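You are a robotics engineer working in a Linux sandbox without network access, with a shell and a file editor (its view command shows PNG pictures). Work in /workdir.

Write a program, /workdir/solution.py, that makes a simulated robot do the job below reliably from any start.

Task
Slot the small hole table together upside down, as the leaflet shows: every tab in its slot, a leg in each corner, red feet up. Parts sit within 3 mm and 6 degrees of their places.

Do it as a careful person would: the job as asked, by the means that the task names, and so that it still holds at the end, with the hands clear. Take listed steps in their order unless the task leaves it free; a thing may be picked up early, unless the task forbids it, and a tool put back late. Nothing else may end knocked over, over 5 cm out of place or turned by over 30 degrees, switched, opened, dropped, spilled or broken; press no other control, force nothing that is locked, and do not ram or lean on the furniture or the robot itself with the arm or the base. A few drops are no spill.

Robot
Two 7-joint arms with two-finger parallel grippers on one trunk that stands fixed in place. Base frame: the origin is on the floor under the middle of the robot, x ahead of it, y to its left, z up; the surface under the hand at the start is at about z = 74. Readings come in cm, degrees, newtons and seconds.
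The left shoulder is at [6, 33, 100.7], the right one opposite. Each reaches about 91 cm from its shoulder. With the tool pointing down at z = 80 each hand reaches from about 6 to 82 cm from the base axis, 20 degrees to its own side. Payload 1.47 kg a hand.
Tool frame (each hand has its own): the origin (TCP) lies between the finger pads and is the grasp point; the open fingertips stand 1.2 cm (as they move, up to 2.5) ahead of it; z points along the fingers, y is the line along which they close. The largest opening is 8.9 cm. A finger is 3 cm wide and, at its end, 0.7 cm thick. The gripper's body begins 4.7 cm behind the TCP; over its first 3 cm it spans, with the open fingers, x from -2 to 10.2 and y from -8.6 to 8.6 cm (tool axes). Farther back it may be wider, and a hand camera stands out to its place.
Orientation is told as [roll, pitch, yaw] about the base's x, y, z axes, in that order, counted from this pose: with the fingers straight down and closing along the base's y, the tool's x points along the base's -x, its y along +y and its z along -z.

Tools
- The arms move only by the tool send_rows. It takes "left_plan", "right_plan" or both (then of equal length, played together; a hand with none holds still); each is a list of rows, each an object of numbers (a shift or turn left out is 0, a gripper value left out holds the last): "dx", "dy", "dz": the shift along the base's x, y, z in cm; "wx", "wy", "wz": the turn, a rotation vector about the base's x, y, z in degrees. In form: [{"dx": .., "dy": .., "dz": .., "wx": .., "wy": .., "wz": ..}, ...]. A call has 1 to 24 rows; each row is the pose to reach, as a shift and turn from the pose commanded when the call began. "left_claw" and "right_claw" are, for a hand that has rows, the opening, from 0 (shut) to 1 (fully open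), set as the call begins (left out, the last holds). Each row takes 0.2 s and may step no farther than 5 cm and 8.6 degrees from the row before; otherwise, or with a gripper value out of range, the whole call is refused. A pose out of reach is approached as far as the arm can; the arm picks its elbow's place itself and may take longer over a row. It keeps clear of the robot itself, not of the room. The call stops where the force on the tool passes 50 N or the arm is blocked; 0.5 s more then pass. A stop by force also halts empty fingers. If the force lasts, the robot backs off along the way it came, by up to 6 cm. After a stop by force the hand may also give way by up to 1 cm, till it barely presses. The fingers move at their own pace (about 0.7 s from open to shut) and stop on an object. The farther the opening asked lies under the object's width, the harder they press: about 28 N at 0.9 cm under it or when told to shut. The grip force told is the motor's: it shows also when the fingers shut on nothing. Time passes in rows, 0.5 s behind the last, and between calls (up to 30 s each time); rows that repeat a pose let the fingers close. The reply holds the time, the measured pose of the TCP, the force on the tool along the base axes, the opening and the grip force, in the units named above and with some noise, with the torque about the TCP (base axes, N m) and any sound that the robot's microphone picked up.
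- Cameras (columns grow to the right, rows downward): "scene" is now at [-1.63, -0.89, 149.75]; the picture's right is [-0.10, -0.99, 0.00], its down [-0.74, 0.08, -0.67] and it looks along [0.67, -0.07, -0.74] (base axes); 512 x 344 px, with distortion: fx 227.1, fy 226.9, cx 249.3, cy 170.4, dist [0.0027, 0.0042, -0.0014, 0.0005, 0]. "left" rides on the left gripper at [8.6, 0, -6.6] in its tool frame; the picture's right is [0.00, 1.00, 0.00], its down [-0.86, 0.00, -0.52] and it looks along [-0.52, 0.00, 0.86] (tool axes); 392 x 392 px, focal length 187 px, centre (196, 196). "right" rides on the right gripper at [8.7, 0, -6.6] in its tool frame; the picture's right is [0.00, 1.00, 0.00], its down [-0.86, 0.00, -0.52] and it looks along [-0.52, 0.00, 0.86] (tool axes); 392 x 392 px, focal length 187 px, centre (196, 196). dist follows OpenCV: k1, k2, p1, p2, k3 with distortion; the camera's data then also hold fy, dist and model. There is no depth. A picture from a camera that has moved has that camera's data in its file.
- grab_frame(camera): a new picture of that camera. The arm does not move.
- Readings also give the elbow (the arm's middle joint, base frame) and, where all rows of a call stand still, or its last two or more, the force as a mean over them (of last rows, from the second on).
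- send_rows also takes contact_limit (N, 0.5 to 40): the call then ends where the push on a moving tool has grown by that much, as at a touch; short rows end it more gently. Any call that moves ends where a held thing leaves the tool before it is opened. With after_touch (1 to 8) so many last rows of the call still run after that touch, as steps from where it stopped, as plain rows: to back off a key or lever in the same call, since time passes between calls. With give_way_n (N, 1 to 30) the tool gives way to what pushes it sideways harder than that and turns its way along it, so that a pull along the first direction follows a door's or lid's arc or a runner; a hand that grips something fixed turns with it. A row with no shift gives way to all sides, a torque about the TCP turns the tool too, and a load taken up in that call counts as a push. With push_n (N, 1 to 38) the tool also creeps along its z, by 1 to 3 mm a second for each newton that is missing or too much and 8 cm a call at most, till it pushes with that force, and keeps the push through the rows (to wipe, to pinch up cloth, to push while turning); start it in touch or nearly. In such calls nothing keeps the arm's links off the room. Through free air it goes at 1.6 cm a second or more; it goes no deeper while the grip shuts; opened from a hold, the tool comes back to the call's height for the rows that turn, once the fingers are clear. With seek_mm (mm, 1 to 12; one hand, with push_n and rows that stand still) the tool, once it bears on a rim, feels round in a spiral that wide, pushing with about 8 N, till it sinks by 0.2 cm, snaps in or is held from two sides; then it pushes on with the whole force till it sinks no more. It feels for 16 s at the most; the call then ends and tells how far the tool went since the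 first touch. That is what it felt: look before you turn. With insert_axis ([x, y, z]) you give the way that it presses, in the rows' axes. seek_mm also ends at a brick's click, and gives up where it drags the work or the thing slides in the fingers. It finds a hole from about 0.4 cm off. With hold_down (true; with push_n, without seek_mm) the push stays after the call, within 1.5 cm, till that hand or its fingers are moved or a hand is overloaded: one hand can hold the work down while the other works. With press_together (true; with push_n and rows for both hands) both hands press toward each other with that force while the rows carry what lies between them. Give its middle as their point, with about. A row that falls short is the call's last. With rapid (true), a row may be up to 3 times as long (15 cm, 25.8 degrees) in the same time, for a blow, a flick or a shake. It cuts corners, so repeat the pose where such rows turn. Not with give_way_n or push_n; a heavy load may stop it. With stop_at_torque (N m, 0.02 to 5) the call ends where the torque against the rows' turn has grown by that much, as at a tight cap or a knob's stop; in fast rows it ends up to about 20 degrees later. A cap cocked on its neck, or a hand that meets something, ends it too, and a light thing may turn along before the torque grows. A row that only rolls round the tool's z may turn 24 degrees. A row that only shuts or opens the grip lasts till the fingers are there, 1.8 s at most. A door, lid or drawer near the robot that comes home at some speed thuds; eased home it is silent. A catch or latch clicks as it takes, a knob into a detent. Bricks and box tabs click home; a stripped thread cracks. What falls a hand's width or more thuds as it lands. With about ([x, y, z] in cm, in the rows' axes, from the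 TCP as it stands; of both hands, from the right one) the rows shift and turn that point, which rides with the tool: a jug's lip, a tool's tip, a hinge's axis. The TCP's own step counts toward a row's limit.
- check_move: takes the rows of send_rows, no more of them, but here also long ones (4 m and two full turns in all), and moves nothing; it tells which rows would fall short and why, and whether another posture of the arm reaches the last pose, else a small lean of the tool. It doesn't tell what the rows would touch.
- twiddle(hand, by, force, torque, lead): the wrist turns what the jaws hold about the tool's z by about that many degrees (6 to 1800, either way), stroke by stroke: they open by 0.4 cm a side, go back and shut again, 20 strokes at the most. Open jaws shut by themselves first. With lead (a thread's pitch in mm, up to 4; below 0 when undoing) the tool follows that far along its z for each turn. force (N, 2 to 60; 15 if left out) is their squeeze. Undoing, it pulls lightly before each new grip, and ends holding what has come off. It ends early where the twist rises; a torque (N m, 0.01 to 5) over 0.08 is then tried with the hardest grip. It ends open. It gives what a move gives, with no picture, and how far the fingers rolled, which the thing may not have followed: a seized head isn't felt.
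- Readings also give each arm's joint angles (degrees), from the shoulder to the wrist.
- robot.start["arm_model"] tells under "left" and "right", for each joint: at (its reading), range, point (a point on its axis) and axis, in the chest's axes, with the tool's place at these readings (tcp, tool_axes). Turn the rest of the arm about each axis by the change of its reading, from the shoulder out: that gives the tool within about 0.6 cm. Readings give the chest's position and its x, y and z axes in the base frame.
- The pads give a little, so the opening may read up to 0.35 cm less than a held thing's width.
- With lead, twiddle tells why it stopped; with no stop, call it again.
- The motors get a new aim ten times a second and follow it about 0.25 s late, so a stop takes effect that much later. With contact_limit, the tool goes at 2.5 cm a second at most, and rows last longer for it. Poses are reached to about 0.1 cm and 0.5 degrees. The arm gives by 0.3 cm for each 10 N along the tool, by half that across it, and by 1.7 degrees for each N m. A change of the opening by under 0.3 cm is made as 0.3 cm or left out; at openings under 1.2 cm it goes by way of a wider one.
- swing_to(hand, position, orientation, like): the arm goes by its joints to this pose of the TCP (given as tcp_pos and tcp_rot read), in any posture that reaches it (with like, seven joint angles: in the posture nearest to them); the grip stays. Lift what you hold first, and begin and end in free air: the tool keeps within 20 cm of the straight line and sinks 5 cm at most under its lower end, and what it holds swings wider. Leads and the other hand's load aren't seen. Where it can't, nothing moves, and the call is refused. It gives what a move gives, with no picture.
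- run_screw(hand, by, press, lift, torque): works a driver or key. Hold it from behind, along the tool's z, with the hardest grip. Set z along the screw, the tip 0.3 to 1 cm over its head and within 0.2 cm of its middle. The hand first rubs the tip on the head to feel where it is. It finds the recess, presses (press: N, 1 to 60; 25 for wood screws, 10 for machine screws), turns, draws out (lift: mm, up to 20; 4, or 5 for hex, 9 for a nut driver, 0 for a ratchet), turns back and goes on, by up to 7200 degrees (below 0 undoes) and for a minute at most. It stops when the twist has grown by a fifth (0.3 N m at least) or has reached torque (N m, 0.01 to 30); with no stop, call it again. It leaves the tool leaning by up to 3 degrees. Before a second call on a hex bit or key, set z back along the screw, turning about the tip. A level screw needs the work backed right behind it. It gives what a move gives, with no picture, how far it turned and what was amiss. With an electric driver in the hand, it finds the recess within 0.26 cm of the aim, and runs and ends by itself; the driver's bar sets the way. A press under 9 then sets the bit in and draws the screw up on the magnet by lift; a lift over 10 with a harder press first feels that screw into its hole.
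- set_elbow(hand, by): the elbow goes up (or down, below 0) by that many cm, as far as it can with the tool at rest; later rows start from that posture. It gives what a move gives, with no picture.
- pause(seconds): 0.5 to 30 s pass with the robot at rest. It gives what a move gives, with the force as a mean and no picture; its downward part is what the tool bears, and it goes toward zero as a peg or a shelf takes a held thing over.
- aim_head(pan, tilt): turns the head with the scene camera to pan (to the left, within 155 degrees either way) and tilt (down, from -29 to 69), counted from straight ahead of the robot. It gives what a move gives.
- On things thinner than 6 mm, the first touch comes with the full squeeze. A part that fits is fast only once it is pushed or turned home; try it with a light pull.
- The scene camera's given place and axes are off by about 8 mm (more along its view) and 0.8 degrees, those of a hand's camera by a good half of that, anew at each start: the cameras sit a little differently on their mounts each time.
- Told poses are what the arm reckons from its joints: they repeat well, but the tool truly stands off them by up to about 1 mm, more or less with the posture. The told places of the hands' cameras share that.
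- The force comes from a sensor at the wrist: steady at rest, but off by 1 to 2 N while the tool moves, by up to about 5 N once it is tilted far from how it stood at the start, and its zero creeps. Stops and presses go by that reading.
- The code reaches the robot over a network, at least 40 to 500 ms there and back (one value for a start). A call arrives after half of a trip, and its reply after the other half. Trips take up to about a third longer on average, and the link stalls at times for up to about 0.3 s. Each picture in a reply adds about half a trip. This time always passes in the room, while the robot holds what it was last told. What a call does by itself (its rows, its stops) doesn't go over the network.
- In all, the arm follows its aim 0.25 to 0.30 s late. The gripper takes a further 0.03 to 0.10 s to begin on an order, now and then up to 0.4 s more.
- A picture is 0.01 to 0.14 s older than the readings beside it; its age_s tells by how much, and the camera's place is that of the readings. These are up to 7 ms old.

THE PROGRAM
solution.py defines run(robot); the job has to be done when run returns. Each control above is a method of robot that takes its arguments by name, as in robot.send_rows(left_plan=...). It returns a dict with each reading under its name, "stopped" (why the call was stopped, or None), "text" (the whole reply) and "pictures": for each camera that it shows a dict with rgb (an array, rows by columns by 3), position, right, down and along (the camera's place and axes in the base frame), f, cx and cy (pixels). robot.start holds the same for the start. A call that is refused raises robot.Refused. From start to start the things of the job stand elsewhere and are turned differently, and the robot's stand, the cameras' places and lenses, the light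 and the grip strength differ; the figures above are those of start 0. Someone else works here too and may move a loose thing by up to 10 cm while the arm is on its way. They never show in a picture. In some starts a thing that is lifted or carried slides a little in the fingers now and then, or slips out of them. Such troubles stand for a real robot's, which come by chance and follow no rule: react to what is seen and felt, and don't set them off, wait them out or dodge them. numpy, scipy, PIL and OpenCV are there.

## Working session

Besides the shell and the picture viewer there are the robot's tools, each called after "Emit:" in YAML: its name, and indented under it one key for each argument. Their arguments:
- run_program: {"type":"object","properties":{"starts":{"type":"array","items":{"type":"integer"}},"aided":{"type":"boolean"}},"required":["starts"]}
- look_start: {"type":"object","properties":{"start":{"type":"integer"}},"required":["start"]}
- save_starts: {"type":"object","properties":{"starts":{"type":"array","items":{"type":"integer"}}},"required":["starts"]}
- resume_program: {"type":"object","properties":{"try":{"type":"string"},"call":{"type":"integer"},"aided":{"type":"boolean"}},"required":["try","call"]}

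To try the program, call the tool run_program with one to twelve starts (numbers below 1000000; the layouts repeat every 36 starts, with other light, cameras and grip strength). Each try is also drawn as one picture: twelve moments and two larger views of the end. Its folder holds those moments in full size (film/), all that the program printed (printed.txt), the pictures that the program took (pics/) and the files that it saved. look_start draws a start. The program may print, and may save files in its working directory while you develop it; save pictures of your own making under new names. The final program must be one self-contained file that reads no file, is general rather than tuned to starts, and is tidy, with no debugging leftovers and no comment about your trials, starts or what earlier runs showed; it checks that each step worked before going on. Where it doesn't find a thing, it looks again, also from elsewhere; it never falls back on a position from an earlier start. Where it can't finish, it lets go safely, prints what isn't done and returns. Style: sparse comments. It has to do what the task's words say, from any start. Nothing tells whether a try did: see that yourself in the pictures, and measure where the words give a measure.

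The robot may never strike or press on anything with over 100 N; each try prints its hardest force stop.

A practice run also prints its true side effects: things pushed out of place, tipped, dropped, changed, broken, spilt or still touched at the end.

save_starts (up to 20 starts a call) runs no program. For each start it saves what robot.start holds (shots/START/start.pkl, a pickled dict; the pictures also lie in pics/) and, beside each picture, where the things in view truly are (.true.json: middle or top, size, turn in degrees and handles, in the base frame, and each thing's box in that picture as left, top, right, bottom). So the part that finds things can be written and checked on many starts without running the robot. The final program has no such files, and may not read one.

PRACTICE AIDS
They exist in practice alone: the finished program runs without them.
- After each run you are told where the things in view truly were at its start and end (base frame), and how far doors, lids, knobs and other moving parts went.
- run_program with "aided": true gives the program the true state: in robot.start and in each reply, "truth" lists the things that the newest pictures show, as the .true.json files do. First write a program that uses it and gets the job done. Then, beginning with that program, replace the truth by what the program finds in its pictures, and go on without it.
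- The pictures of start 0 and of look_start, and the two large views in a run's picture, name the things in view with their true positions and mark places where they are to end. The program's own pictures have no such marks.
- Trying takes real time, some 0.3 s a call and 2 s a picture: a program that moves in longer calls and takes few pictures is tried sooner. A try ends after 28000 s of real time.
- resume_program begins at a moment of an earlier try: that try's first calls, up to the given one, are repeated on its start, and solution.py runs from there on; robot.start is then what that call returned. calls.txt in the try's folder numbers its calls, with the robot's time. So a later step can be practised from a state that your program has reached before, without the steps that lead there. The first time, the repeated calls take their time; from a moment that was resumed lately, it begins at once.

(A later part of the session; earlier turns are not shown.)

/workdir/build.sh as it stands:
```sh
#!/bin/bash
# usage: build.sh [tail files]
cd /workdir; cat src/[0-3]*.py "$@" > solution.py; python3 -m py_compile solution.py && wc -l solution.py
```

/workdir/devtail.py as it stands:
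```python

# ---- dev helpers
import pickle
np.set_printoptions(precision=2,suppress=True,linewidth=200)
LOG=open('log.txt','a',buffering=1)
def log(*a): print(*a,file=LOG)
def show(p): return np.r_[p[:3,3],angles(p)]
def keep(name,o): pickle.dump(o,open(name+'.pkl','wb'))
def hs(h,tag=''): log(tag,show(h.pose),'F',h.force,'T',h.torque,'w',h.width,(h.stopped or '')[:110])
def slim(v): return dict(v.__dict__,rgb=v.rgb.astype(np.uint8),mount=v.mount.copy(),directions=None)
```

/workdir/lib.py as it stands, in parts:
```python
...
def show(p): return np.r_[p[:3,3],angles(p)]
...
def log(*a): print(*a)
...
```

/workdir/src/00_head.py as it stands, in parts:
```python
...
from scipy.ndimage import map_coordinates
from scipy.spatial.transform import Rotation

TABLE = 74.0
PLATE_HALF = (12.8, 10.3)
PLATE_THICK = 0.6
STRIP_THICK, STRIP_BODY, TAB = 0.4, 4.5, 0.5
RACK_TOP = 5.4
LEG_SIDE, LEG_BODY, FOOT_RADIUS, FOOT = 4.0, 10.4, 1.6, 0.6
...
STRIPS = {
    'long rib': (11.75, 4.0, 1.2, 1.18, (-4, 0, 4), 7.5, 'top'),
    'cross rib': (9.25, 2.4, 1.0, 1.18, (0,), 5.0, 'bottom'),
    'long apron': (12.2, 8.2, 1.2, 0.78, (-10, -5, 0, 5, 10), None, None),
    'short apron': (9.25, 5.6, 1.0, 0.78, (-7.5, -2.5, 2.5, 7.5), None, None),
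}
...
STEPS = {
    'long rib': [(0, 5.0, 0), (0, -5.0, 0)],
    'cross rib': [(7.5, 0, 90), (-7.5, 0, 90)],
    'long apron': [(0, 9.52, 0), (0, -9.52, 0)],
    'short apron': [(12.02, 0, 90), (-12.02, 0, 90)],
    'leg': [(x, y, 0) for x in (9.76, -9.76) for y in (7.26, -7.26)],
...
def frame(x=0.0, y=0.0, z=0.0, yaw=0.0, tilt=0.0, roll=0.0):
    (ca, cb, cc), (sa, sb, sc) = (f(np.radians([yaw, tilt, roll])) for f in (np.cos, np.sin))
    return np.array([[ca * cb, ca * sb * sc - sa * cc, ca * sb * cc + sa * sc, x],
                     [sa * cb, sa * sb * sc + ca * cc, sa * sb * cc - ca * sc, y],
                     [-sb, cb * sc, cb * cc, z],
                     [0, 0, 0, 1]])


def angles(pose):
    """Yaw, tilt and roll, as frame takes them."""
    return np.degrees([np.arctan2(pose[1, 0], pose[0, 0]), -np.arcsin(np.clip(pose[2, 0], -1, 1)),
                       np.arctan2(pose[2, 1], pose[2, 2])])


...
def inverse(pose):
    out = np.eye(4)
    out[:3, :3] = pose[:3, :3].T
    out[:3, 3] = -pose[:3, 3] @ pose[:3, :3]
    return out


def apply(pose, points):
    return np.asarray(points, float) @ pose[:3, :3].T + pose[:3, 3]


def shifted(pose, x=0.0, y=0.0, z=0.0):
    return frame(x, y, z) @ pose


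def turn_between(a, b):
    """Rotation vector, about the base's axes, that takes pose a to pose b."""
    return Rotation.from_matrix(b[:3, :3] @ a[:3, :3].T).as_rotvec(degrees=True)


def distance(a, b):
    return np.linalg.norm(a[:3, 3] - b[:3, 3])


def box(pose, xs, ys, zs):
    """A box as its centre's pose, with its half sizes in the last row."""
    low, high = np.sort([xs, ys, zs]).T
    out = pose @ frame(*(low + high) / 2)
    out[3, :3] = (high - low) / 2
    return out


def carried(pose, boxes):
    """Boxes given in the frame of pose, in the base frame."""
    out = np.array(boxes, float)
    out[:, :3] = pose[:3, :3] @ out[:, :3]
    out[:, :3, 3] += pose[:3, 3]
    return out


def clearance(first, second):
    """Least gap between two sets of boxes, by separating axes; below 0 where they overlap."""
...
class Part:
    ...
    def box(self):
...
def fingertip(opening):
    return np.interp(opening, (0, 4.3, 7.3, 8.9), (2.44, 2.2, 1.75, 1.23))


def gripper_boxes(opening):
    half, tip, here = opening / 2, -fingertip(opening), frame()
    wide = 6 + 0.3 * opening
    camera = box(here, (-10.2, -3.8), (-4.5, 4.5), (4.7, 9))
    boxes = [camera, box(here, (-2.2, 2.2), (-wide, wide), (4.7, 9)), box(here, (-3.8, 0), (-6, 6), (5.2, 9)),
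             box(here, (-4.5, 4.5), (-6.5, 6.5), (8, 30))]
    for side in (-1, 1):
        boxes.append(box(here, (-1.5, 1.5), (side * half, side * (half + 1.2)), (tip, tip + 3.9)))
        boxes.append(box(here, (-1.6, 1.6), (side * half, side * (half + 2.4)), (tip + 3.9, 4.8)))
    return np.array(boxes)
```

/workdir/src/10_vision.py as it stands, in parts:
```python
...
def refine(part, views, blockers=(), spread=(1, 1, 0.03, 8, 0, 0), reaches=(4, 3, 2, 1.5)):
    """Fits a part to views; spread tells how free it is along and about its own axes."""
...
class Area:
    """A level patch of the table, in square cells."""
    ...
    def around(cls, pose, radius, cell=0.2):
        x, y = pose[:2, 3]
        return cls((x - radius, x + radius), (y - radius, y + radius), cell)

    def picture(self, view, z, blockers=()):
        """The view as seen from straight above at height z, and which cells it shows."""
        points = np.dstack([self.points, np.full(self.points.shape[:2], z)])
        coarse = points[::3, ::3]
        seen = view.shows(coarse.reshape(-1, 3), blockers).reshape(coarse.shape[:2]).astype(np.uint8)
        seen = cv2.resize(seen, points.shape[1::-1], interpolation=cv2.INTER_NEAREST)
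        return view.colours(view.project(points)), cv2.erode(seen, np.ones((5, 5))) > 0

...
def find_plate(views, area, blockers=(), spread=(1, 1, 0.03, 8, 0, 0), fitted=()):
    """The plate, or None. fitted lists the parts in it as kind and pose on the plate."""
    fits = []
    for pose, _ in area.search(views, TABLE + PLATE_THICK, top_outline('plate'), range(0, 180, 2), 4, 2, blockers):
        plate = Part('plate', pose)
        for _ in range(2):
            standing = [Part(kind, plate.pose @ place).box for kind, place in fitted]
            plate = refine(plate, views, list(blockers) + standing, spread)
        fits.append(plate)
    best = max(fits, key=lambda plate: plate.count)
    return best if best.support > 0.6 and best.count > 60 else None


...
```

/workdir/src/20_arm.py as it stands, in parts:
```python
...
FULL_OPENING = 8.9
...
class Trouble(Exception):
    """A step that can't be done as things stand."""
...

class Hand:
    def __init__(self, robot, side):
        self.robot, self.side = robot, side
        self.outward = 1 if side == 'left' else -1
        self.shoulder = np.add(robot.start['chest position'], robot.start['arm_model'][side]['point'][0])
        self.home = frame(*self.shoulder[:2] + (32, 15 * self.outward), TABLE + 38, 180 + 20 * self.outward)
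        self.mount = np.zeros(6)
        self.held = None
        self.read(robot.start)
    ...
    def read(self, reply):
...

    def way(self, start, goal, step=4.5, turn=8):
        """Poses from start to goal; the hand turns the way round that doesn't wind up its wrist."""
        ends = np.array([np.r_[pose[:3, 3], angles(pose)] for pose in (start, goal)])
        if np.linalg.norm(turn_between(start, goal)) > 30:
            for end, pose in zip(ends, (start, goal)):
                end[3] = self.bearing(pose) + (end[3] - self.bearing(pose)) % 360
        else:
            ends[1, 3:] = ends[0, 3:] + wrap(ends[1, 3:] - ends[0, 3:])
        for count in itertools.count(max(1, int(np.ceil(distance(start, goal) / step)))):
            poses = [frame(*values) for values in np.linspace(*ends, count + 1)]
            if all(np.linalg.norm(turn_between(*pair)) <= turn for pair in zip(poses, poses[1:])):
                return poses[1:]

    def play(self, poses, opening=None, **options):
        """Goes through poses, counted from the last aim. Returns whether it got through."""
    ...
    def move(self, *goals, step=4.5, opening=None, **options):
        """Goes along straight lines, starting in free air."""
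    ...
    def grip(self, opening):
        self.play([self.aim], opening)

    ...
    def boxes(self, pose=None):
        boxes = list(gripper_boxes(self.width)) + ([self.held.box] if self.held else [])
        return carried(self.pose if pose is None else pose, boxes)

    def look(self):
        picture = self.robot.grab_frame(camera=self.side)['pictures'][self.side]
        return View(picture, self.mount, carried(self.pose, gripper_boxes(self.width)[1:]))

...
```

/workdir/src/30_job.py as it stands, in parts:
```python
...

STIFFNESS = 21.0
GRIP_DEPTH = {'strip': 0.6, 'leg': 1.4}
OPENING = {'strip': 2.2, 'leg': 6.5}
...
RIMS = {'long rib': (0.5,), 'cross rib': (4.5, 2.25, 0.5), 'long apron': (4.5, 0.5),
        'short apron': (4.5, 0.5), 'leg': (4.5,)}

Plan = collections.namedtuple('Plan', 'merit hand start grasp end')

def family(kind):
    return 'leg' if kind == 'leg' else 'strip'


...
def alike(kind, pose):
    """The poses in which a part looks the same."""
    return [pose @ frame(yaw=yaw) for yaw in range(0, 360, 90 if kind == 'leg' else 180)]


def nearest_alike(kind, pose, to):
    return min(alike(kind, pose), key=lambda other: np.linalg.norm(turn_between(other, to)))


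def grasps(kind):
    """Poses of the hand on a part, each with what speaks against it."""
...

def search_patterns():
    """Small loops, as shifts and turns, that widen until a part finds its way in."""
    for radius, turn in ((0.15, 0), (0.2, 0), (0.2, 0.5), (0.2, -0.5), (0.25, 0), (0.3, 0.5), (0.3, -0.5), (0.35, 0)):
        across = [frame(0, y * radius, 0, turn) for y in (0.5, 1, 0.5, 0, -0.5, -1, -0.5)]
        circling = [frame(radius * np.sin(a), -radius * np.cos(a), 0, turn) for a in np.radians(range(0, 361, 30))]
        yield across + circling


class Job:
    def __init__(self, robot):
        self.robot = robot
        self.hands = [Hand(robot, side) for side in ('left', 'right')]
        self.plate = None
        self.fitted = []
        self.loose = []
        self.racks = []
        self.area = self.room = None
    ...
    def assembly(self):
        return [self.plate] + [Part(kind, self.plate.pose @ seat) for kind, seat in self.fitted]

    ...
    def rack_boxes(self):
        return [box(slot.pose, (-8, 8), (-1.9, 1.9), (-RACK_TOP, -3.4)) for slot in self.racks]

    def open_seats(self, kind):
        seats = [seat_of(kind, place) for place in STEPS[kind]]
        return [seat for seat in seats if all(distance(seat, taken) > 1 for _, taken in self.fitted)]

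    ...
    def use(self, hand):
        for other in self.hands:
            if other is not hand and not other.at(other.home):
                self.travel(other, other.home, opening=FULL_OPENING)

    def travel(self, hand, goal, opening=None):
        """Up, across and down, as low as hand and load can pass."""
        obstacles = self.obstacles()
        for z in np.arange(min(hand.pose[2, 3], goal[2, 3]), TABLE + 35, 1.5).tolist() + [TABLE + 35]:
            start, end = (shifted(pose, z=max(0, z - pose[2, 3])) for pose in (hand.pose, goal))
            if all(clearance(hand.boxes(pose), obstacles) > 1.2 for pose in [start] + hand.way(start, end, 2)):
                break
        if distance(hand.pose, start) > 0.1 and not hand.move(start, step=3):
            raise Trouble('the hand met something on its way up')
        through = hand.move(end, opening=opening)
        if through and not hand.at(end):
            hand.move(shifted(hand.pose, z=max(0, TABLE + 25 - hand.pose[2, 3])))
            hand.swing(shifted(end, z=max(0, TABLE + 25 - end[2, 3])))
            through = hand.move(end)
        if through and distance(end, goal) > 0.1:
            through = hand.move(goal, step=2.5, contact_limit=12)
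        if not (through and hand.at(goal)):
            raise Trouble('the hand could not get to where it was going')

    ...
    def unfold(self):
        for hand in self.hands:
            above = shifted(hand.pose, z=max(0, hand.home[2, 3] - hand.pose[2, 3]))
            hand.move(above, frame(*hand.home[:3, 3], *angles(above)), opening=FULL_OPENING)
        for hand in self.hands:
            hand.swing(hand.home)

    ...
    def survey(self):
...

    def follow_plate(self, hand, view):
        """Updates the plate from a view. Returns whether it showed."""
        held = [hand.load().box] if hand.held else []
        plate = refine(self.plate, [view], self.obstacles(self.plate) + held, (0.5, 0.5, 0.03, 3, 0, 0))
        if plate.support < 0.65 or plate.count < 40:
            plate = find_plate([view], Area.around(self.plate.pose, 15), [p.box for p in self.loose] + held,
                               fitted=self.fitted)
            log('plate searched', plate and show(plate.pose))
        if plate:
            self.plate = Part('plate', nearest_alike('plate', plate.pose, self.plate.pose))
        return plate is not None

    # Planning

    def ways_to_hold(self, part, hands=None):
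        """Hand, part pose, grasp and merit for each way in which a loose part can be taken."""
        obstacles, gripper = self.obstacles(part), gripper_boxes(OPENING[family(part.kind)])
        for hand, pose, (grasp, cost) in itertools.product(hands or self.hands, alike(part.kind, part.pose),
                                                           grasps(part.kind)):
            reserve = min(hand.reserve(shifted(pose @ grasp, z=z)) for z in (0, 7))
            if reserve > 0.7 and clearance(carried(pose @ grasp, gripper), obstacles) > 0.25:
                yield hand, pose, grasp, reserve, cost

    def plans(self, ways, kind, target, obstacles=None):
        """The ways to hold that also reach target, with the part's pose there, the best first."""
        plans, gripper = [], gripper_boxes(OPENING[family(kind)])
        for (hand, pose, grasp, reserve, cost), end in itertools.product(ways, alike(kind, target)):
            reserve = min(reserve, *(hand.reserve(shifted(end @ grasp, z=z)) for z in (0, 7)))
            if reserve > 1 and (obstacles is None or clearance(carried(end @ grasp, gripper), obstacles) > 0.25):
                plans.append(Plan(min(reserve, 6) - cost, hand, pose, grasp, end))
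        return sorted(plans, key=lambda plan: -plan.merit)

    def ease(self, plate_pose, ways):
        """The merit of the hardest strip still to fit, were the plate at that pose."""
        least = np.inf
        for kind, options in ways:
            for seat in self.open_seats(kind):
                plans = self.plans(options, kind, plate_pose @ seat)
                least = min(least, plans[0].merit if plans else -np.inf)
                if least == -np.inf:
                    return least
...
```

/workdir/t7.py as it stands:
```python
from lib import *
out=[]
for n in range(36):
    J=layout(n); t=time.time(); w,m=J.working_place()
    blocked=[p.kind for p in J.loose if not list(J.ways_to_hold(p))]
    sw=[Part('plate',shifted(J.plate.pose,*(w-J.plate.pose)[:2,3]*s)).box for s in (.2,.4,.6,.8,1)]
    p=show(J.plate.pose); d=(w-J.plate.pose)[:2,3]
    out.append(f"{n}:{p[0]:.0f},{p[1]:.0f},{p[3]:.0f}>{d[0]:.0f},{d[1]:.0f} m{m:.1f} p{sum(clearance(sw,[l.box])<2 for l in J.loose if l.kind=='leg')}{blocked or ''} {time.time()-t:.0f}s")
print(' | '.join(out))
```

```bash
cd /workdir && python3 - <<'E'
s=open('src/30_job.py').read()
head,rest=s.split("    def follow_plate(")
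head=head.replace("Plan = collections.namedtuple('Plan', 'merit hand start grasp end')",
"Plan = collections.namedtuple('Plan', 'merit part hand start grasp end blocking')\nNO_PLAN = -8")
a=head.index("def search_patterns():"); b=head.index("class Job:")
head=head[:a]+'''def search_patterns():
    """Sweeps across a part's seat, as shifts and turns, that widen until it finds its way in."""
    for x, turn, reach in ((0, 0, 0.2), (0.1, 0, 0.2), (-0.1, 0, 0.2), (0, 0.6, 0.2), (0, -0.6, 0.2),
                           (0.2, 0, 0.3), (-0.2, 0, 0.3), (0.1, 0.6, 0.3), (-0.1, -0.6, 0.3),
                           (0.1, -0.6, 0.3), (-0.1, 0.6, 0.3), (0.3, 0, 0.3), (-0.3, 0, 0.3)):
        yield [frame(x, 0, 0.3, turn)] + [frame(x, y * reach, 0, turn) for y in (0, 0.5, 1, 0.5, 0, -0.5, -1, -0.5, 0)]


'''+head[b:]
tail='''    def follow_plate(self, hand, view):
        """Updates the plate from a view."""
        held = [hand.load().box] if hand.held else []
        plate = refine(self.plate, [view], self.obstacles(self.plate) + held, (0.5, 0.5, 0.03, 3, 0, 0))
        log('   plate', show(plate.pose)[:4], round(plate.support, 2), plate.count)
        if plate.support < 0.65 or plate.count < 40:
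            plate = find_plate([view], Area.around(self.plate.pose, 15), [p.box for p in self.loose] + held,
                               fitted=self.fitted)
            log('   plate searched', plate and show(plate.pose))
            if plate is None:
                raise Trouble('the plate did not show')
        self.plate = Part('plate', nearest_alike('plate', shifted(plate.pose, z=PLATE_TOP - plate.pose[2, 3]),
                                                 self.plate.pose))

    # Planning

    def loose_legs(self, but=None):
        return [part for part in self.loose if part.kind == 'leg' and part is not but]

    def room_for(self, part, hand_pose):
        """The loose legs in the way of the hand at that pose, or None if something else is."""
        legs, gripper = self.loose_legs(part), carried(hand_pose, gripper_boxes(OPENING[family(part.kind)]))
        if clearance(gripper, self.obstacles(part, *legs)) < 0.25:
            return None
        return [leg for leg in legs if distance(leg.pose, hand_pose) < 25 and clearance(gripper, [leg.box]) < 0.6]

    def ways_to_hold(self, part):
        """Plans, as yet without an end, for taking a loose part."""
        ways = []
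        for hand, pose, (grasp, cost) in itertools.product(self.hands, alike(part.kind, part.pose), grasps(part.kind)):
            ease = hand.ease(pose @ grasp)
            blocking = self.room_for(part, pose @ grasp) if ease > -np.inf else None
            if blocking is not None:
                ways.append(Plan(ease - cost - 3 * len(blocking), part, hand, pose, grasp, None, blocking))
        return ways

    def best_plan(self, ways, target, check_room=True):
        """The best of the ways that also bring the part to target, or None."""
        plans = [way._replace(merit=way.merit + way.hand.ease(end @ way.grasp), end=end)
                 for way in ways for end in alike(way.part.kind, target)]
        best = None
        for plan in sorted(plans, key=lambda plan: -plan.merit):
            if plan.merit <= (best.merit if best else -np.inf):
                break
            blocking = self.room_for(plan.part, plan.end @ plan.grasp) if check_room else []
            if blocking is not None and (best is None or plan.merit - 3 * len(blocking) > best.merit):
                best = plan._replace(merit=plan.merit - 3 * len(blocking), blocking=plan.blocking + blocking)
        return best

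    def pairing(self, ways, seats, plate_pose, check_room=True):
        """Shares out parts, given by their ways to hold, among seats: a merit, and seats with plans."""
        plans = [[self.best_plan(options, plate_pose @ seat, check_room) for seat in seats] for options in ways]
        merits = np.array([[max(plan.merit, NO_PLAN + 1) if plan else NO_PLAN for plan in row] for row in plans])
        pairs = list(zip(*linear_sum_assignment(merits, maximize=True)))
        return sum(merits[pair] for pair in pairs), [(seats[j], plans[i][j]) for i, j in pairs]

    def corridor(self, goal):
        """The plate's boxes on its way to a goal."""
        shift = (goal - self.plate.pose)[:2, 3]
        return [Part('plate', shifted(self.plate.pose, *share * shift)).box for share in np.linspace(0.2, 1, 5)]

    def working_place(self):
        """Where the plate should lie for the arms to reach all its open seats."""
        ways = {kind: [self.ways_to_hold(part) for part in self.loose if part.kind == kind] for kind in STRIPS}

        def merit(pose):
            return sum(self.pairing(options, self.open_seats(kind), pose, False)[0]
                       for kind, options in ways.items() if options)

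        start, legs = self.plate.pose, self.loose_legs()
        fixed = self.rack_boxes() + self.obstacles(*self.assembly(), *legs)[1 + len(self.fitted):]
        best, best_merit = start, merit(start) + 3
        snug = min(0.6, clearance([self.plate.box], fixed) - 0.05)
        inner = [(i * (PLATE_HALF[0] - 2), j * (PLATE_HALF[1] - 2), 0) for i in (-1, 0, 1) for j in (-1, 0, 1)]
        for x, y in itertools.product(range(-24, 7, 2), np.arange(-12, 12.1, 1.5)):
            goal = shifted(start, x, y)
            corridor = self.corridor(goal)
            bare = min(self.area.value(self.room, apply(step, inner)).min() for step in corridor)
            if bare < 1 or clearance(corridor, fixed) < snug:
                continue
            value = merit(goal) - 0.15 * np.hypot(x, y) - sum(clearance(corridor, [leg.box]) < 2 for leg in legs)
            if value > best_merit:
                best, best_merit = goal, value
        return best

    def parking_plan(self, part, keep_clear, seats=()):
        """A plan to stand a part on the bare table; with seats, where it can be taken to one of them."""
        ways = [way for way in self.ways_to_hold(part) if not way.blocking]
        others = self.obstacles(part) + self.rack_boxes() + list(keep_clear)
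        height = LEG_BODY + FOOT if part.kind == 'leg' else STRIP_BODY + TAB
        half = part.box[3, 0] - 2
        spots = []
        for (x, y), yaw in itertools.product(self.area.points[::4, ::4].reshape(-1, 2), (0, 45) if half < 1 else (0, 90)):
            pose = frame(x, y, TABLE + height, yaw)
            bare = self.area.value(self.room, apply(pose, [(along * half, 0, 0) for along in (-1, 0, 1)])).min()
            if bare > 4 and any(way.hand.ease(pose @ way.grasp @ frame()) > -np.inf or True for way in ways[:1]):
                gap = clearance([Part(part.kind, pose).box], others)
                if gap > 2.5:
                    spots.append((min(gap, 7) + min(bare, 6) / 2 - distance(pose, part.pose) / 12, pose))
        best, best_merit = None, -np.inf
        for merit, pose in sorted(spots, key=lambda spot: -spot[0]):
            if merit <= best_merit:
                break
            plan = self.best_plan(ways, pose)
            if plan is None or plan.blocking:
                continue
            merit += plan.merit
            if seats and merit > best_merit:
                resting, part.pose = part.pose, pose
                onward = self.pairing([self.ways_to_hold(part)], seats, self.plate.pose)[1][0][1]
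                part.pose = resting
                merit += onward.merit if onward else -np.inf
            if merit > best_merit:
                best, best_merit = plan, merit
        return best

    # Handling

    def take(self, plan):
        part, hand, pose = plan.part, plan.hand, plan.start
        log('take', part.kind, hand.side, show(pose)[:4], 'grasp', show(plan.grasp)[[0, 4]], 'merit', round(plan.merit, 1))
        self.use(hand)
        for height in (6, 0):
            for _ in range(3):
                self.travel(hand, shifted(pose @ plan.grasp, z=height), OPENING[family(part.kind)], part)
                hand.rest()
                seen = refine(Part(part.kind, pose), [hand.look()], self.obstacles(part), (0.4, 0.4, 0.02, 3, 0, 0))
                log('   seen', show(inverse(pose) @ seen.pose)[:4], round(seen.support, 2), seen.count, 'F', hand.force)
                if seen.support < 0.45:
                    raise Lost(part, f'the {part.kind} was no longer there')
                shift, pose = distance(seen.pose, pose), seen.pose
                part.pose = pose
                if shift < (0.3 if height else 0.2):
                    break
        hand.grip(0)
        hs(hand, '   gripped')
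        if abs(hand.width - part.thickness) > 0.35:
            raise Lost(part, f'the fingers missed the {part.kind}')
        x, _, z, _, tilt, _ = pose_values(inverse(hand.pose) @ pose)
        hand.held = Part(part.kind, frame(x, 0, z, tilt=tilt))
        self.loose.remove(part)
        if not hand.move(shifted(hand.pose, z=2), step=1, contact_limit=20):
            raise Trouble(f'the {part.kind} did not come free')

    def check_grip(self, hand, view):
        """Updates the held part's place in the fingers from the hand's own picture."""
        spread = (0.3, 0.05, 0.05, 0.5, 0.5, 0.2) if hand.held.kind == 'leg' else (0.3, 0.05, 0.02, 0.3, 0.3, 0.02)
        seen = refine(hand.load(), [view], (), spread, (8, 5, 3, 2, 1.5))
        log('   grip', show(inverse(hand.load().pose) @ seen.pose), round(seen.support, 2), seen.count)
        hand.held.pose = inverse(hand.pose) @ seen.pose

    def line_up(self, hand, seat):
        """Holds the part just over the first thing it can meet. Returns its pose when seated."""
        kind = hand.held.kind
        over = frame(z=RIMS[kind][0] + 0.7)
        for _ in range(4):
            self.travel(hand, self.plate.pose @ seat @ over @ inverse(hand.held.pose))
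            hand.rest()
            view = hand.look()
            self.check_grip(hand, view)
            self.follow_plate(hand, view)
            log('   miss', show(inverse(self.plate.pose @ seat @ over) @ hand.load().pose))
            if distance(self.plate.pose @ seat @ over, hand.load().pose) < 0.3:
                return self.plate.pose @ seat
        raise Trouble(f'the {kind} could not be lined up')

    def feel_in(self, hand, target):
        """Lowers the part into its seat under a light load, sweeping it wherever it catches."""
        kind, free, patterns = hand.held.kind, hand.force, search_patterns()
        to_hand, offset, aim = inverse(hand.held.pose), frame(), RIMS[kind][0] + 0.7
        outward = np.sign((target - self.plate.pose)[:3, 3] @ target[:3, 1]) * ('apron' in kind)

        def pose(height, shift):
            return target @ frame(y=0.2 * outward * (height > 1), z=height) @ shift @ to_hand

        hand.move(pose(aim, offset))
        for _ in range(40):
            height, load = hand.load().pose[2, 3] - target[2, 3], hand.force[2] - free[2]
            log('     ', show(inverse(target) @ hand.load().pose @ frame(z=-5)) + [0, 0, 5, 0, 0, 0], 'F',
                (hand.force - free) @ target[:3, :3], 'T', hand.torque @ target[:3, :3], 'aim', round(aim, 2), (hand.stopped or '')[:30])
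            if load < 3:
                stops = [rim + gap for rim in RIMS[kind] for gap in (0.3, -0.25) if rim + gap < aim - 0.2]
                lower = max(stops + [0.15]) if aim > 0.5 else aim - (5.5 - load) / STIFFNESS
                if lower < -1.2:
                    break
                poses = [pose(z, offset) for z in np.linspace(aim, lower, int((aim - lower) / 0.5) + 2)[1:]]
                through = hand.play(poses + poses[-1:], **({'contact_limit': 12} if aim - lower > 0.6 else {}))
                aim = lower if through else hand.load().pose[2, 3] - target[2, 3]
            elif height < 0.14:
                return
            elif load > 10:
                aim += (load - 5.5) / STIFFNESS
                hand.play([pose(aim, offset)] * 2)
            else:
                sweep = next(patterns, None)
                if sweep is None:
                    break
                offset = sweep[-1]
                hand.play([pose(aim, shift) for shift in sweep + [offset]])
        raise Trouble(f'the {kind} did not go into its seat')

    def let_go(self, hand):
        part, hand.held = hand.load(), None
        hand.grip(part.thickness + 1.4)
        hand.move(shifted(hand.pose, z=4.5), step=1.5)
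        return part

    def inspect(self, hand, part):
        """The part that the hand has just let go of, as it shows from one side."""
        poses = [shifted(hand.pose, *side * hand.pose[:2, 1], 4) for side in (-7, 7)]
        self.travel(hand, max(poses, key=hand.reserve), FULL_OPENING)
        hand.rest()
        view = hand.look()
        self.follow_plate(hand, view)
        return refine(part, [view], self.obstacles(part), (0.3, 0.3, 0.3, 2, 2, 3), (6, 4, 3, 2, 1.5))

    def fit_part(self, seat, plan):
        hand, kind = plan.hand, plan.part.kind
        seat = nearest_alike(kind, seat, inverse(self.plate.pose) @ plan.end)
        self.take(plan)
        self.feel_in(hand, self.line_up(hand, seat))
        part = self.let_go(hand)
        self.loose.append(part)
        seen = self.inspect(hand, part)
        error = inverse(self.plate.pose @ seat) @ seen.pose
        log('   FITTED', kind, show(error @ frame(z=-2.25)) + [0, 0, 2.25, 0, 0, 0], round(seen.support, 2), seen.count)
        self.loose.remove(part)
        self.fitted.append((kind, seat))

    def park(self, part, keep_clear=(), seats=()):
        plan = self.parking_plan(part, keep_clear, seats)
        if plan is None:
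            raise Trouble(f'there was no place to set a {part.kind} down')
        hand = plan.hand
        log('park at', show(plan.end)[:4])
        self.take(plan)
        self.travel(hand, shifted(plan.end, z=1) @ inverse(hand.held.pose))
        self.set_down(hand)
        self.loose.append(self.let_go(hand))

    def set_down(self, hand, depth=3):
        hand.move(shifted(hand.pose, z=-depth), step=0.2, contact_limit=4)
        hs(hand, '   down')

    def drag_plate(self, goal):
        """Draws the plate along under the fingertips."""
        log('drag to', show(goal)[:4])
        shift = (goal - self.plate.pose)[:2, 3]
        options = []
        for hand, x, y, yaw, tilt in itertools.product(self.hands, (-3, 0, 3), (-2, 0, 2), range(0, 360, 30), (0, 15, 30, 45)):
            lead = shift / np.linalg.norm(shift) * (0 if self.fitted else 4)
            pose = (shifted(self.plate.pose, *lead) @ frame(x, y, 0, yaw, tilt)
                    @ frame(-1.5 * np.sign(tilt), 0, fingertip(PRESS_OPENING)))
            merit = hand.ease(pose) + hand.ease(shifted(pose, *shift)) - np.hypot(x, y) / 2 - abs(tilt - 15) / 15
            if merit > -np.inf:
                options.append((merit, hand, pose))
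        gripper = gripper_boxes(PRESS_OPENING)
        for _, hand, pose in sorted(options, key=lambda option: -option[0]):
            if all(clearance(carried(shifted(pose, *share * shift), gripper), self.obstacles(self.plate) if share == 0
                             else [p.box for p in self.loose]) > 0.5 for share in (0, 0.5, 1)):
                break
        else:
            raise Trouble('the plate was out of reach')
        self.use(hand)
        before = self.plate.pose
        self.travel(hand, shifted(pose, z=7), PRESS_OPENING)
        self.follow_plate(hand, hand.look())
        if distance(before, self.plate.pose) > 1:
            return
        self.travel(hand, shifted(pose, z=1.2))
        self.set_down(hand)
        pressed = shifted(pose, z=hand.pose[2, 3] - pose[2, 3] - 25 / STIFFNESS)
        hand.move(pressed, step=0.4)
        hs(hand, '   pressed')
        hand.play(hand.way(pressed, shifted(pressed, *shift), 0.8) + [shifted(pressed, *shift)])
        hs(hand, '   dragged')
        hand.move(shifted(hand.pose, z=7), step=2)
        self.plate = Part('plate', goal)
        self.follow_plate(hand, hand.look())

    # The steps

    def place_plate(self):
        for _ in range(8):
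            goal = self.working_place()
            if distance(goal, self.plate.pose) < 1:
                return
            corridor = self.corridor(goal)
            for leg in self.loose_legs():
                if clearance(corridor, [leg.box]) < 2:
                    self.park(leg, corridor)
            self.drag_plate(goal)

    def advance(self, kind):
        parts, seats = [part for part in self.loose if part.kind == kind], self.open_seats(kind)
        if not parts:
            raise Trouble(f'a {kind} was not found')
        pairs = self.pairing([self.ways_to_hold(part) for part in parts], seats, self.plate.pose)[1]
        pairs = [(seat, plan) for seat, plan in pairs if plan]
        if not pairs:
            return self.park(parts[0], seats=seats)
        seat, plan = max(pairs, key=lambda pair: pair[1].merit)
        if plan.blocking:
            return self.park(plan.blocking[0])
        self.fit_part(seat, plan)

    def work(self):
        self.unfold()
        self.survey()
        self.place_plate()
        for kind in STEPS:
            while self.open_seats(kind):
                self.advance(kind)
        self.use(None)


def run(robot):
    job = Job(robot)
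    try:
        job.work()
    except (Trouble, robot.Refused) as trouble:
        log('GAVE UP', trouble)
        print('Not done:', trouble)
        for hand in job.hands: hs(hand)
'''
s=head+tail
s=s.replace('''    def travel(self, hand, goal, opening=None):
        """Up, across and down, as low as hand and load can pass."""
        obstacles = self.obstacles()
''','''    def travel(self, hand, goal, opening=None, *but):
        """Up, across and down, as low as hand and load can pass."""
        obstacles = self.obstacles()
        if np.hypot(*(goal - hand.pose)[:2, 3]) < 0.6 and np.linalg.norm(turn_between(hand.pose, goal)) < 3:
            obstacles = []
''').replace("opening=None, *but):","opening=None):").replace("OPENING[family(part.kind)], part)","OPENING[family(part.kind)])")
s=s.replace("TABLE + PLATE_THICK","PLATE_TOP").replace("STIFFNESS = 21.0","STIFFNESS = 21.0\nPRESS_OPENING = 5.5")
s=s.replace("x, _, z, _, tilt, _ = pose_values(inverse(hand.pose) @ pose)\n        hand.held = Part(part.kind, frame(x, 0, z, tilt=tilt))",
"in_hand = inverse(hand.pose) @ pose\n        hand.held = Part(part.kind, frame(in_hand[0, 3], 0, in_hand[2, 3], tilt=angles(in_hand)[1]))")
s=s.replace("if bare > 4 and any(way.hand.ease(pose @ way.grasp @ frame()) > -np.inf or True for way in ways[:1]):","if bare > 4:")
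s=s.replace("self.obstacles(*self.assembly(), *legs)[1 + len(self.fitted):]","[part.box for part in self.loose if part.kind != 'leg']")
open('src/30_job.py','w').write(s)

s=open('src/00_head.py').read()
s=s.replace("PLATE_THICK = 0.6\n","PLATE_THICK = 0.6\nPLATE_TOP = TABLE + PLATE_THICK\n").replace("from scipy.spatial","from scipy.optimize import linear_sum_assignment\nfrom scipy.spatial")
open('src/00_head.py','w').write(s)
s=open('src/10_vision.py').read()
s=s.replace("TABLE + PLATE_THICK","PLATE_TOP")
open('src/10_vision.py','w').write(s)
s=open('src/20_arm.py').read()
s=s.replace('''class Hand:''','''class Lost(Trouble):
    """A loose part is not where it was seen."""

    def __init__(self, part, message):
        super().__init__(message)
        self.part = part


class Hand:''')
s=s.replace('''    def way(self,''','''    def ease(self, pose):
        """0 where the hand works freely at and above a pose, less near its limits."""
        reserve = min(self.reserve(pose), self.reserve(shifted(pose, z=7)))
        return min(reserve - 5, 0) / 1.5 if reserve > 1 else -np.inf

    def way(self,''')
open('src/20_arm.py','w').write(s)
E
sed -i 's/w,m=J.working_place()/w=J.working_place(); m=sum(J.pairing([J.ways_to_hold(p) for p in J.loose if p.kind==k],J.open_seats(k),w,False)[0] for k in STRIPS)/' t7.py; timeout 570 python3 t7.py
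```

```text
0:75,-1,-93>-18,3 m-18.7 p3 0s | 1:63,-1,-97>-8,2 m-12.7 p1 0s | 2:55,7,-91>0,0 m-13.3 p0 0s | 3:62,2,-178>-8,0 m-18.9 p0 0s | 4:72,12,-86>-14,-6 m-13.6 p3 0s | 5:58,4,-100>0,0 m-21.4 p0 0s | 6:63,-4,-92>0,0 m-20.8 p0 0s | 7:59,1,104>0,0 m-12.7 p0 0s | 8:66,0,-7>-10,0 m-12.7 p0 0s | 9:73,14,-91>-16,-2 m-22.1 p2 0s | 10:68,2,-90>-10,0 m-15.7 p3 0s | 11:48,10,-177>0,0 m-21.7 p0 0s | 12:65,2,-92>-10,2 m-15.7 p2 0s | 13:64,5,96>-6,-2 m-12.7 p2 0s | 14:62,3,-84>0,0 m-21.7 p0 0s | 15:59,17,-94>0,0 m-12.7 p0 0s | 16:69,13,-81>-4,0 m-18.2 p0 0s | 17:68,11,-1>0,0 m-25.5 p0 0s | 18:57,4,107>0,0 m-15.7 p0 0s | 19:73,12,-92>-12,2 m-25.5 p2 0s | 20:64,10,-84>0,0 m-15.1 p0 0s | 21:64,13,-99>0,0 m-14.9 p0 0s | 22:72,-2,-77>-12,2 m-13.0 p2 0s | 23:62,11,8>0,0 m-16.9 p0 0s | 24:63,6,-84>-4,-3 m-15.7 p1 0s | 25:67,2,-174>-12,-6 m-15.7 p0 0s | 26:67,6,-85>-8,-3 m-15.9 p2 0s | 27:59,8,-85>0,0 m-18.7 p0 0s | 28:66,7,-94>-12,0 m-16.6 p1 0s | 29:62,12,-9>0,0 m-16.0 p0 0s | 30:58,9,0>0,0 m-15.7 p0 1s | 31:70,6,-88>-12,-3 m-15.7 p1 0s | 32:67,-6,80>-14,2 m-12.7 p1 0s | 33:72,-7,-80>-14,3 m-16.5 p1 0s | 34:66,6,-101>-12,-2 m-13.0 p1 0s | 35:69,12,-84>-14,-4 m-12.8 p3 0s
```

```bash
cd /workdir && python3 - <<'E'
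s=open('src/00_head.py').read()
a=s.index("    for side in (-1, 1):\n        boxes.append"); b=s.index("    return np.array(boxes)")
s=s[:a]+'''    for side, (thick, start, end) in itertools.product((-1, 1), ((1.2, 0, 4), (1.8, 4, 5.3), (2.6, 5.3, 7.2))):
        boxes.append(box(here, (-1.5, 1.5), (side * half, side * (half + thick)), (tip + start, tip + end)))
'''+s[b:]
open('src/00_head.py','w').write(s)
E
timeout 570 python3 t7.py; ./build.sh devtail.py
```

```text
0:75,-1,-93>-16,2 m-1.7 p3 1s | 1:63,-1,-97>0,0 m-1.3 p0 1s | 2:55,7,-91>0,0 m0.0 p0 2s | 3:62,2,-178>0,0 m-8.2 p0 2s | 4:72,12,-86>-12,-4 m0.0 p3 1s | 5:58,4,-100>0,0 m-7.8 p0 1s | 6:63,-4,-92>0,0 m-1.0 p0 1s | 7:59,1,104>0,0 m0.0 p0 1s | 8:66,0,-7>-6,-3 m0.0 p0 1s | 9:73,14,-91>-10,3 m-3.8 p2 1s | 10:68,2,-90>-6,4 m-4.0 p2 1s | 11:48,10,-177>0,0 m-6.8 p0 2s | 12:65,2,-92>0,0 m-7.0 p0 1s | 13:64,5,96>0,0 m-0.9 p0 1s | 14:62,3,-84>0,0 m-4.9 p0 1s | 15:59,17,-94>0,0 m0.0 p0 1s | 16:69,13,-81>0,0 m-5.6 p0 1s | 17:68,11,-1>-8,0 m-6.4 p0 2s | 18:57,4,107>0,0 m-3.0 p0 1s | 19:73,12,-92>-12,2 m-3.8 p2 1s | 20:64,10,-84>0,0 m-2.0 p0 1s | 21:64,13,-99>0,0 m-2.0 p0 1s | 22:72,-2,-77>-10,0 m0.0 p2 1s | 23:62,11,8>0,0 m-3.0 p0 2s | 24:63,6,-84>0,0 m-0.1 p0 1s | 25:67,2,-174>-10,-3 m-0.8 p0 1s | 26:67,6,-85>0,0 m-8.5 p0 1s | 27:59,8,-85>0,0 m-4.8 p0 1s | 28:66,7,-94>0,0 m-7.8 p0 1s | 29:62,12,-9>0,0 m-2.2 p0 1s | 30:58,9,0>0,0 m-0.8 p0 2s | 31:70,6,-88>-10,0 m-3.0 p1 1s | 32:67,-6,80>0,0 m-3.4 p0 1s | 33:72,-7,-80>-12,3 m-3.0 p1 1s | 34:66,6,-101>-8,-2 m-0.2 p1 1s | 35:69,12,-84>0,0 m-4.9 p0 1s
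1208 solution.py
```

Emit:
run_program:
  starts: [2]

```text
start 2: the program ran to its end; ended at 529 s after 331 calls; force stops 0; side effects: ht leg1 is still touched; picture: runs/018_start2/film.png
truly, at the start (base frame, cm): slotted hole plate middle [54.7, 6.8, 74.3], turned -91.0 degrees; long rib middle [57.0, 32.6, 76.9], turned 0.0 degrees; long apron middle [57.0, 29.2, 76.9], turned 0.0 degrees; long rib middle [57.0, 25.8, 76.9], turned 0.0 degrees; long apron middle [57.0, 22.4, 76.9], turned 0.0 degrees; cross rib middle [57.0, -13.4, 76.9], turned 0.0 degrees; short apron middle [57.0, -16.8, 76.9], turned 0.0 degrees; cross rib middle [57.0, -20.2, 76.9], turned 0.0 degrees; short apron middle [57.0, -23.6, 76.9], turned 0.0 degrees; square tube leg middle [71.4, -32.5, 79.5], turned -6.0 degrees; square tube leg middle [38.3, -8.7, 79.5], turned 50.0 degrees; square tube leg middle [39.4, 23.1, 79.5], turned -42.0 degrees; square tube leg middle [38.0, 3.9, 79.5], turned -76.0 degrees; blue plug middle [54.7, 49.3, 74.8], turned -90.0 degrees; blue hose middle [43.5, 54.5, 74.5]; knurled nut middle [47.6, -53.0, 74.8], turned -90.0 degrees
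truly, at the end (base frame, cm): slotted hole plate middle [54.7, 6.8, 74.3], turned -91.0 degrees; long rib middle [49.7, 6.9, 76.6], turned -92.0 degrees; long apron middle [64.2, 6.6, 76.6], turned -92.0 degrees; long rib middle [59.7, 6.7, 76.6], turned -92.0 degrees; long apron middle [44.9, 7.1, 76.6], turned -91.0 degrees; cross rib middle [54.5, -0.7, 76.6], turned -1.0 degrees; short apron middle [54.4, -5.2, 76.6], turned -2.0 degrees; cross rib middle [55.0, 14.3, 76.6], turned -1.0 degrees; short apron middle [55.0, 18.8, 76.6], turned -1.0 degrees; square tube leg middle [71.4, -32.5, 79.5], turned -6.0 degrees; square tube leg middle [47.3, -2.6, 85.4], turned 88.0 degrees; square tube leg middle [47.7, 16.8, 80.1], turned -92.0 degrees; knurled nut middle [47.6, -53.0, 74.8], turned -90.0 degrees; leaflet middle [86.0, 1.7, 87.3], turned -84.0 degrees; knurled nut middle [47.6, -60.0, 74.8], turned -90.0 degrees; pipe flange middle [55.4, -52.0, 74.9], turned -90.0 degrees
Not done: the plate did not show
```

```bash
cd /workdir && cut -c1-170 runs/018_start2/log.txt | grep -v "^   plate \[" | tail -n +15 | awk 'NR<=28 || /FITTED|take|GAVE|grip \[/' | head -90; tail -22 runs/018_start2/log.txt | cut -c1-170
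```

```text
short apron [ 57.05 -16.85  79.39  -0.02] 0.38
take long rib left [ 57.14  32.63  79.39 179.92] grasp [ 0. 25.] merit 0.0
   seen [-0.04 -0.04  0.    0.09] 0.91 86 F [-0.3 -0.3 -0.1]
   seen [-0.   -0.02 -0.   -0.05] 0.74 51 F [-0.4  0.1 -0.4]
   gripped [  57.2   32.7   78.8 -180.    25.1   -0.1] F [-0.8 -0.6 -0.2] T [ 0.01 -0.3   0.01] w 0.41 
   grip [ 0.1  -0.03  0.   -0.12  0.06  0.  ] 0.83 59
   miss [ 0.11 -0.06  0.04 -0.02 -0.04  0.  ]
      [-0.03  0.05  1.28 -0.02 -0.04  0.  ] F [ 0.01 -0.3   0.  ] T [ 0.06  0.   -0.01] aim 1.2 
      [-0.03 -0.05  0.86 -0.02 -0.04  0.  ] F [-0.11  0.2   0.  ] T [-0.01 -0.02  0.02] aim 0.8 
      [-0.07  0.01  0.34 -0.06 -0.04  0.09] F [-0.42  0.79  1.5 ] T [ 0.06 -0.07  0.04] aim 0.25 
      [-0.04 -0.01  0.09 -0.02 -0.04  0.  ] F [-0.4  -0.11  0.1 ] T [ 0.04 -0.06  0.01] aim 0.06 
      [-0.07  0.01 -0.04 -0.02 -0.04  0.  ] F [0.09 0.4  2.9 ] T [ 0.03  0.21 -0.02] aim -0.2 
      [-0.06  0.01 -0.04 -0.02  0.06  0.  ] F [-2.21  0.54  5.3 ] T [ 0.04 -0.14  0.07] aim -0.32 
   FITTED long rib [ 0.01  0.01 -0.   -0.05 -0.16 -0.31] 0.76 123
take long rib left [ 57.12  25.84  79.35 179.97] grasp [ 0. 25.] merit 0.0
   seen [-0.05 -0.03  0.01  0.02] 0.98 92 F [ 0.1 -0.3 -0.2]
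   seen [-0.02 -0.03  0.    0.  ] 0.86 61 F [-0.2 -0.1 -0.1]
   gripped [  57.11   25.91   78.81 -179.9    25.1     0.2 ] F [ 0.  -1.5 -0.2] T [-0.02  0.19 -0.02] w 0.41 
   grip [ 0.08 -0.07  0.   -0.23  0.08  0.  ] 0.83 59
   miss [ 0.16 -0.02  0.03 -0.51 -0.02 -0.09]
      [-0.07 -0.03  1.24 -0.01 -0.02 -0.09] F [-0.09 -0.2  -0.3 ] T [ 0.04 -0.02  0.01] aim 1.2 
      [-0.06 -0.05  0.75 -0.01 -0.02 -0.09] F [-0.19 -0.21  0.2 ] T [ 0.03 -0.07  0.  ] aim 0.8 
      [-0.07 -0.03  0.33 -0.01 -0.12 -0.09] F [-1.59 -0.24  2.  ] T [ 0.09 -0.05  0.  ] aim 0.25 
      [-0.06 -0.   -0.07  0.05  0.08  0.  ] F [-1.6   0.06 -0.6 ] T [0.04 0.   0.02] aim 0.08 
      [-0.06 -0.04 -0.1  -0.01 -0.02 -0.09] F [-0.31  0.39  2.2 ] T [ 0.1  -0.04 -0.01] aim -0.21 
      [-0.06 -0.04 -0.1  -0.01 -0.02 -0.09] F [0.45 2.11 6.  ] T [ 0.1  -0.1   0.01] aim -0.36 
   FITTED long rib [ 0.01  0.02  0.03 -0.08 -0.02 -0.09] 0.73 115
take cross rib left [ 57.05 -20.23  79.41 179.91] grasp [ 0. 25.] merit 0.0
   grip [-0.01 -0.04  0.   -0.04  0.02  0.  ] 0.66 43
   FITTED cross rib [-0.02  0.06  0.08 -0.13  0.22  0.07] 0.81 79
take cross rib left [ 57.07 -13.44  79.37 179.91] grasp [ 0. 25.] merit 0.0
   grip [ 0.05 -0.06 -0.   -0.17  0.03 -0.  ] 0.63 41
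   FITTED cross rib [ 0.07 -0.03  0.05  0.3   0.36  0.05] 0.86 87
take long apron left [ 57.13  29.24  79.37 179.97] grasp [ 0. 25.] merit 0.0
   grip [ 0.14 -0.01  0.    0.04  0.02  0.  ] 0.9 57
   FITTED long apron [ 0.    0.01  0.05 -0.09  0.04 -0.09] 0.78 135
take long apron left [ 57.12  22.43  79.35 179.96] grasp [ 0. 35.] merit -0.8
   grip [ 0.12 -0.01  0.   -0.17  0.01  0.  ] 0.8 49
   FITTED long apron [ 0.01 -0.02  0.01 -0.12 -0.12 -0.24] 0.8 136
take short apron right [ 57.05 -23.67  79.38 179.91] grasp [ 0. 25.] merit 0.0
   grip [ 0.04  0.08 -0.   -0.14  0.   -0.  ] 0.8 36
   FITTED short apron [ 0.03  0.04  0.17 -0.41  0.74 -0.2 ] 0.86 117
take short apron left [ 57.05 -16.85  79.39 179.98] grasp [ 0. 25.] merit 0.0
   grip [ 0.01 -0.05  0.   -0.12  0.01 -0.  ] 0.82 42
   FITTED short apron [ 0.01 -0.02  0.09 -0.07  0.35 -0.13] 0.83 113
take leg right [  39.52   23.09   84.88 -129.86] grasp [ 0. 15.] merit 0.0
   grip [-0.01  0.07  0.01  0.08  0.48  0.04] 0.57 41
   FITTED leg [ 0.09 -0.06 -0.12 -0.55  2.48  1.67] 0.72 33
take leg left [ 38.09   3.86  84.87 103.7 ] grasp [ 0. 15.] merit 0.0
   grip [-0.   -0.02 -0.   -0.15  0.1   0.13] 0.82 59
   FITTED leg [ 0.12 -0.15 -0.19  0.02  2.7   2.62] 0.76 38
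take leg left [38.41 -8.73 84.89 48.2 ] grasp [ 0. 15.] merit 0.0
   grip [ 0.02  0.01  0.01  0.1   0.08 -0.19] 0.83 60
GAVE UP the plate did not show
   gripped [ 38.07   3.88  83.49 105.2   14.9   -0.3 ] F [ 1.3 -0.4  0. ] T [ 0.02  0.16 -0.03] w 4.0 
   grip [-0.   -0.02 -0.   -0.15  0.1   0.13] 0.82 59
   plate [54.85  6.84 74.57 88.44] 0.88 105
   miss [-0.04  0.09  0.06 -0.07  0.    0.03]
      [-0.06 -0.04  5.15 -0.07  0.    0.03] F [0.29 0.31 0.2 ] T [ 0.09 -0.02 -0.01] aim 5.2 
      [-0.07 -0.07  4.72 -0.07  0.    0.03] F [0.09 0.2  0.2 ] T [ 0.11 -0.03 -0.02] aim 4.8 
      [-0.   -0.05  4.26 -0.07  0.    0.03] F [-0.1  0.1  0.4] T [ 0.11 -0.07 -0.02] aim 4.25 
      [-0.02 -0.02  0.09 -0.07  0.    0.03] F [0.3  0.11 0.2 ] T [ 0.12  0.   -0.02] aim 0.15 
      [-0.02 -0.05 -0.08 -0.07  0.    0.03] F [0.2  0.11 0.1 ] T [ 0.12 -0.02 -0.02] aim -0.1 
      [-0.03 -0.07 -0.11 -0.17  0.    0.03] F [0.25 2.01 5.9 ] T [ 0.19  0.02 -0.04] aim -0.36 
   plate [54.86  6.85 74.58 88.43] 0.94 137
   FITTED leg [ 0.12 -0.15 -0.19  0.02  2.7   2.62] 0.76 38
take leg left [38.41 -8.73 84.89 48.2 ] grasp [ 0. 15.] merit 0.0
   seen [ 0.02 -0.02 -0.    0.74] 0.74 53 F [ 1.  -0.1 -0.2]
   seen [-0.06  0.05  0.    0.49] 0.75 54 F [ 1.2 -0.3  0.1]
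   gripped [38.45 -8.68 83.48 49.3  15.3   0.2 ] F [ 1.2 -0.6  0.1] T [ 0.09  0.15 -0.04] w 4.0 
   grip [ 0.02  0.01  0.01  0.1   0.08 -0.19] 0.83 60
   plate [54.85  6.82 74.6  88.56] 0.58 28
   plate searched None
GAVE UP the plate did not show
 [47.38 -2.57 89.36 88.2  15.4  -0.1 ] F [ 1.1 -0.3 -2.7] T [ 0.05  0.14 -0.03] w 4.0 
 [ 38.06 -48.01 112.09 159.9   -0.4    0.  ] F [-0.5 -0.2 -0.3] T [ 0.04 -0.07 -0.01] w 8.84 
```

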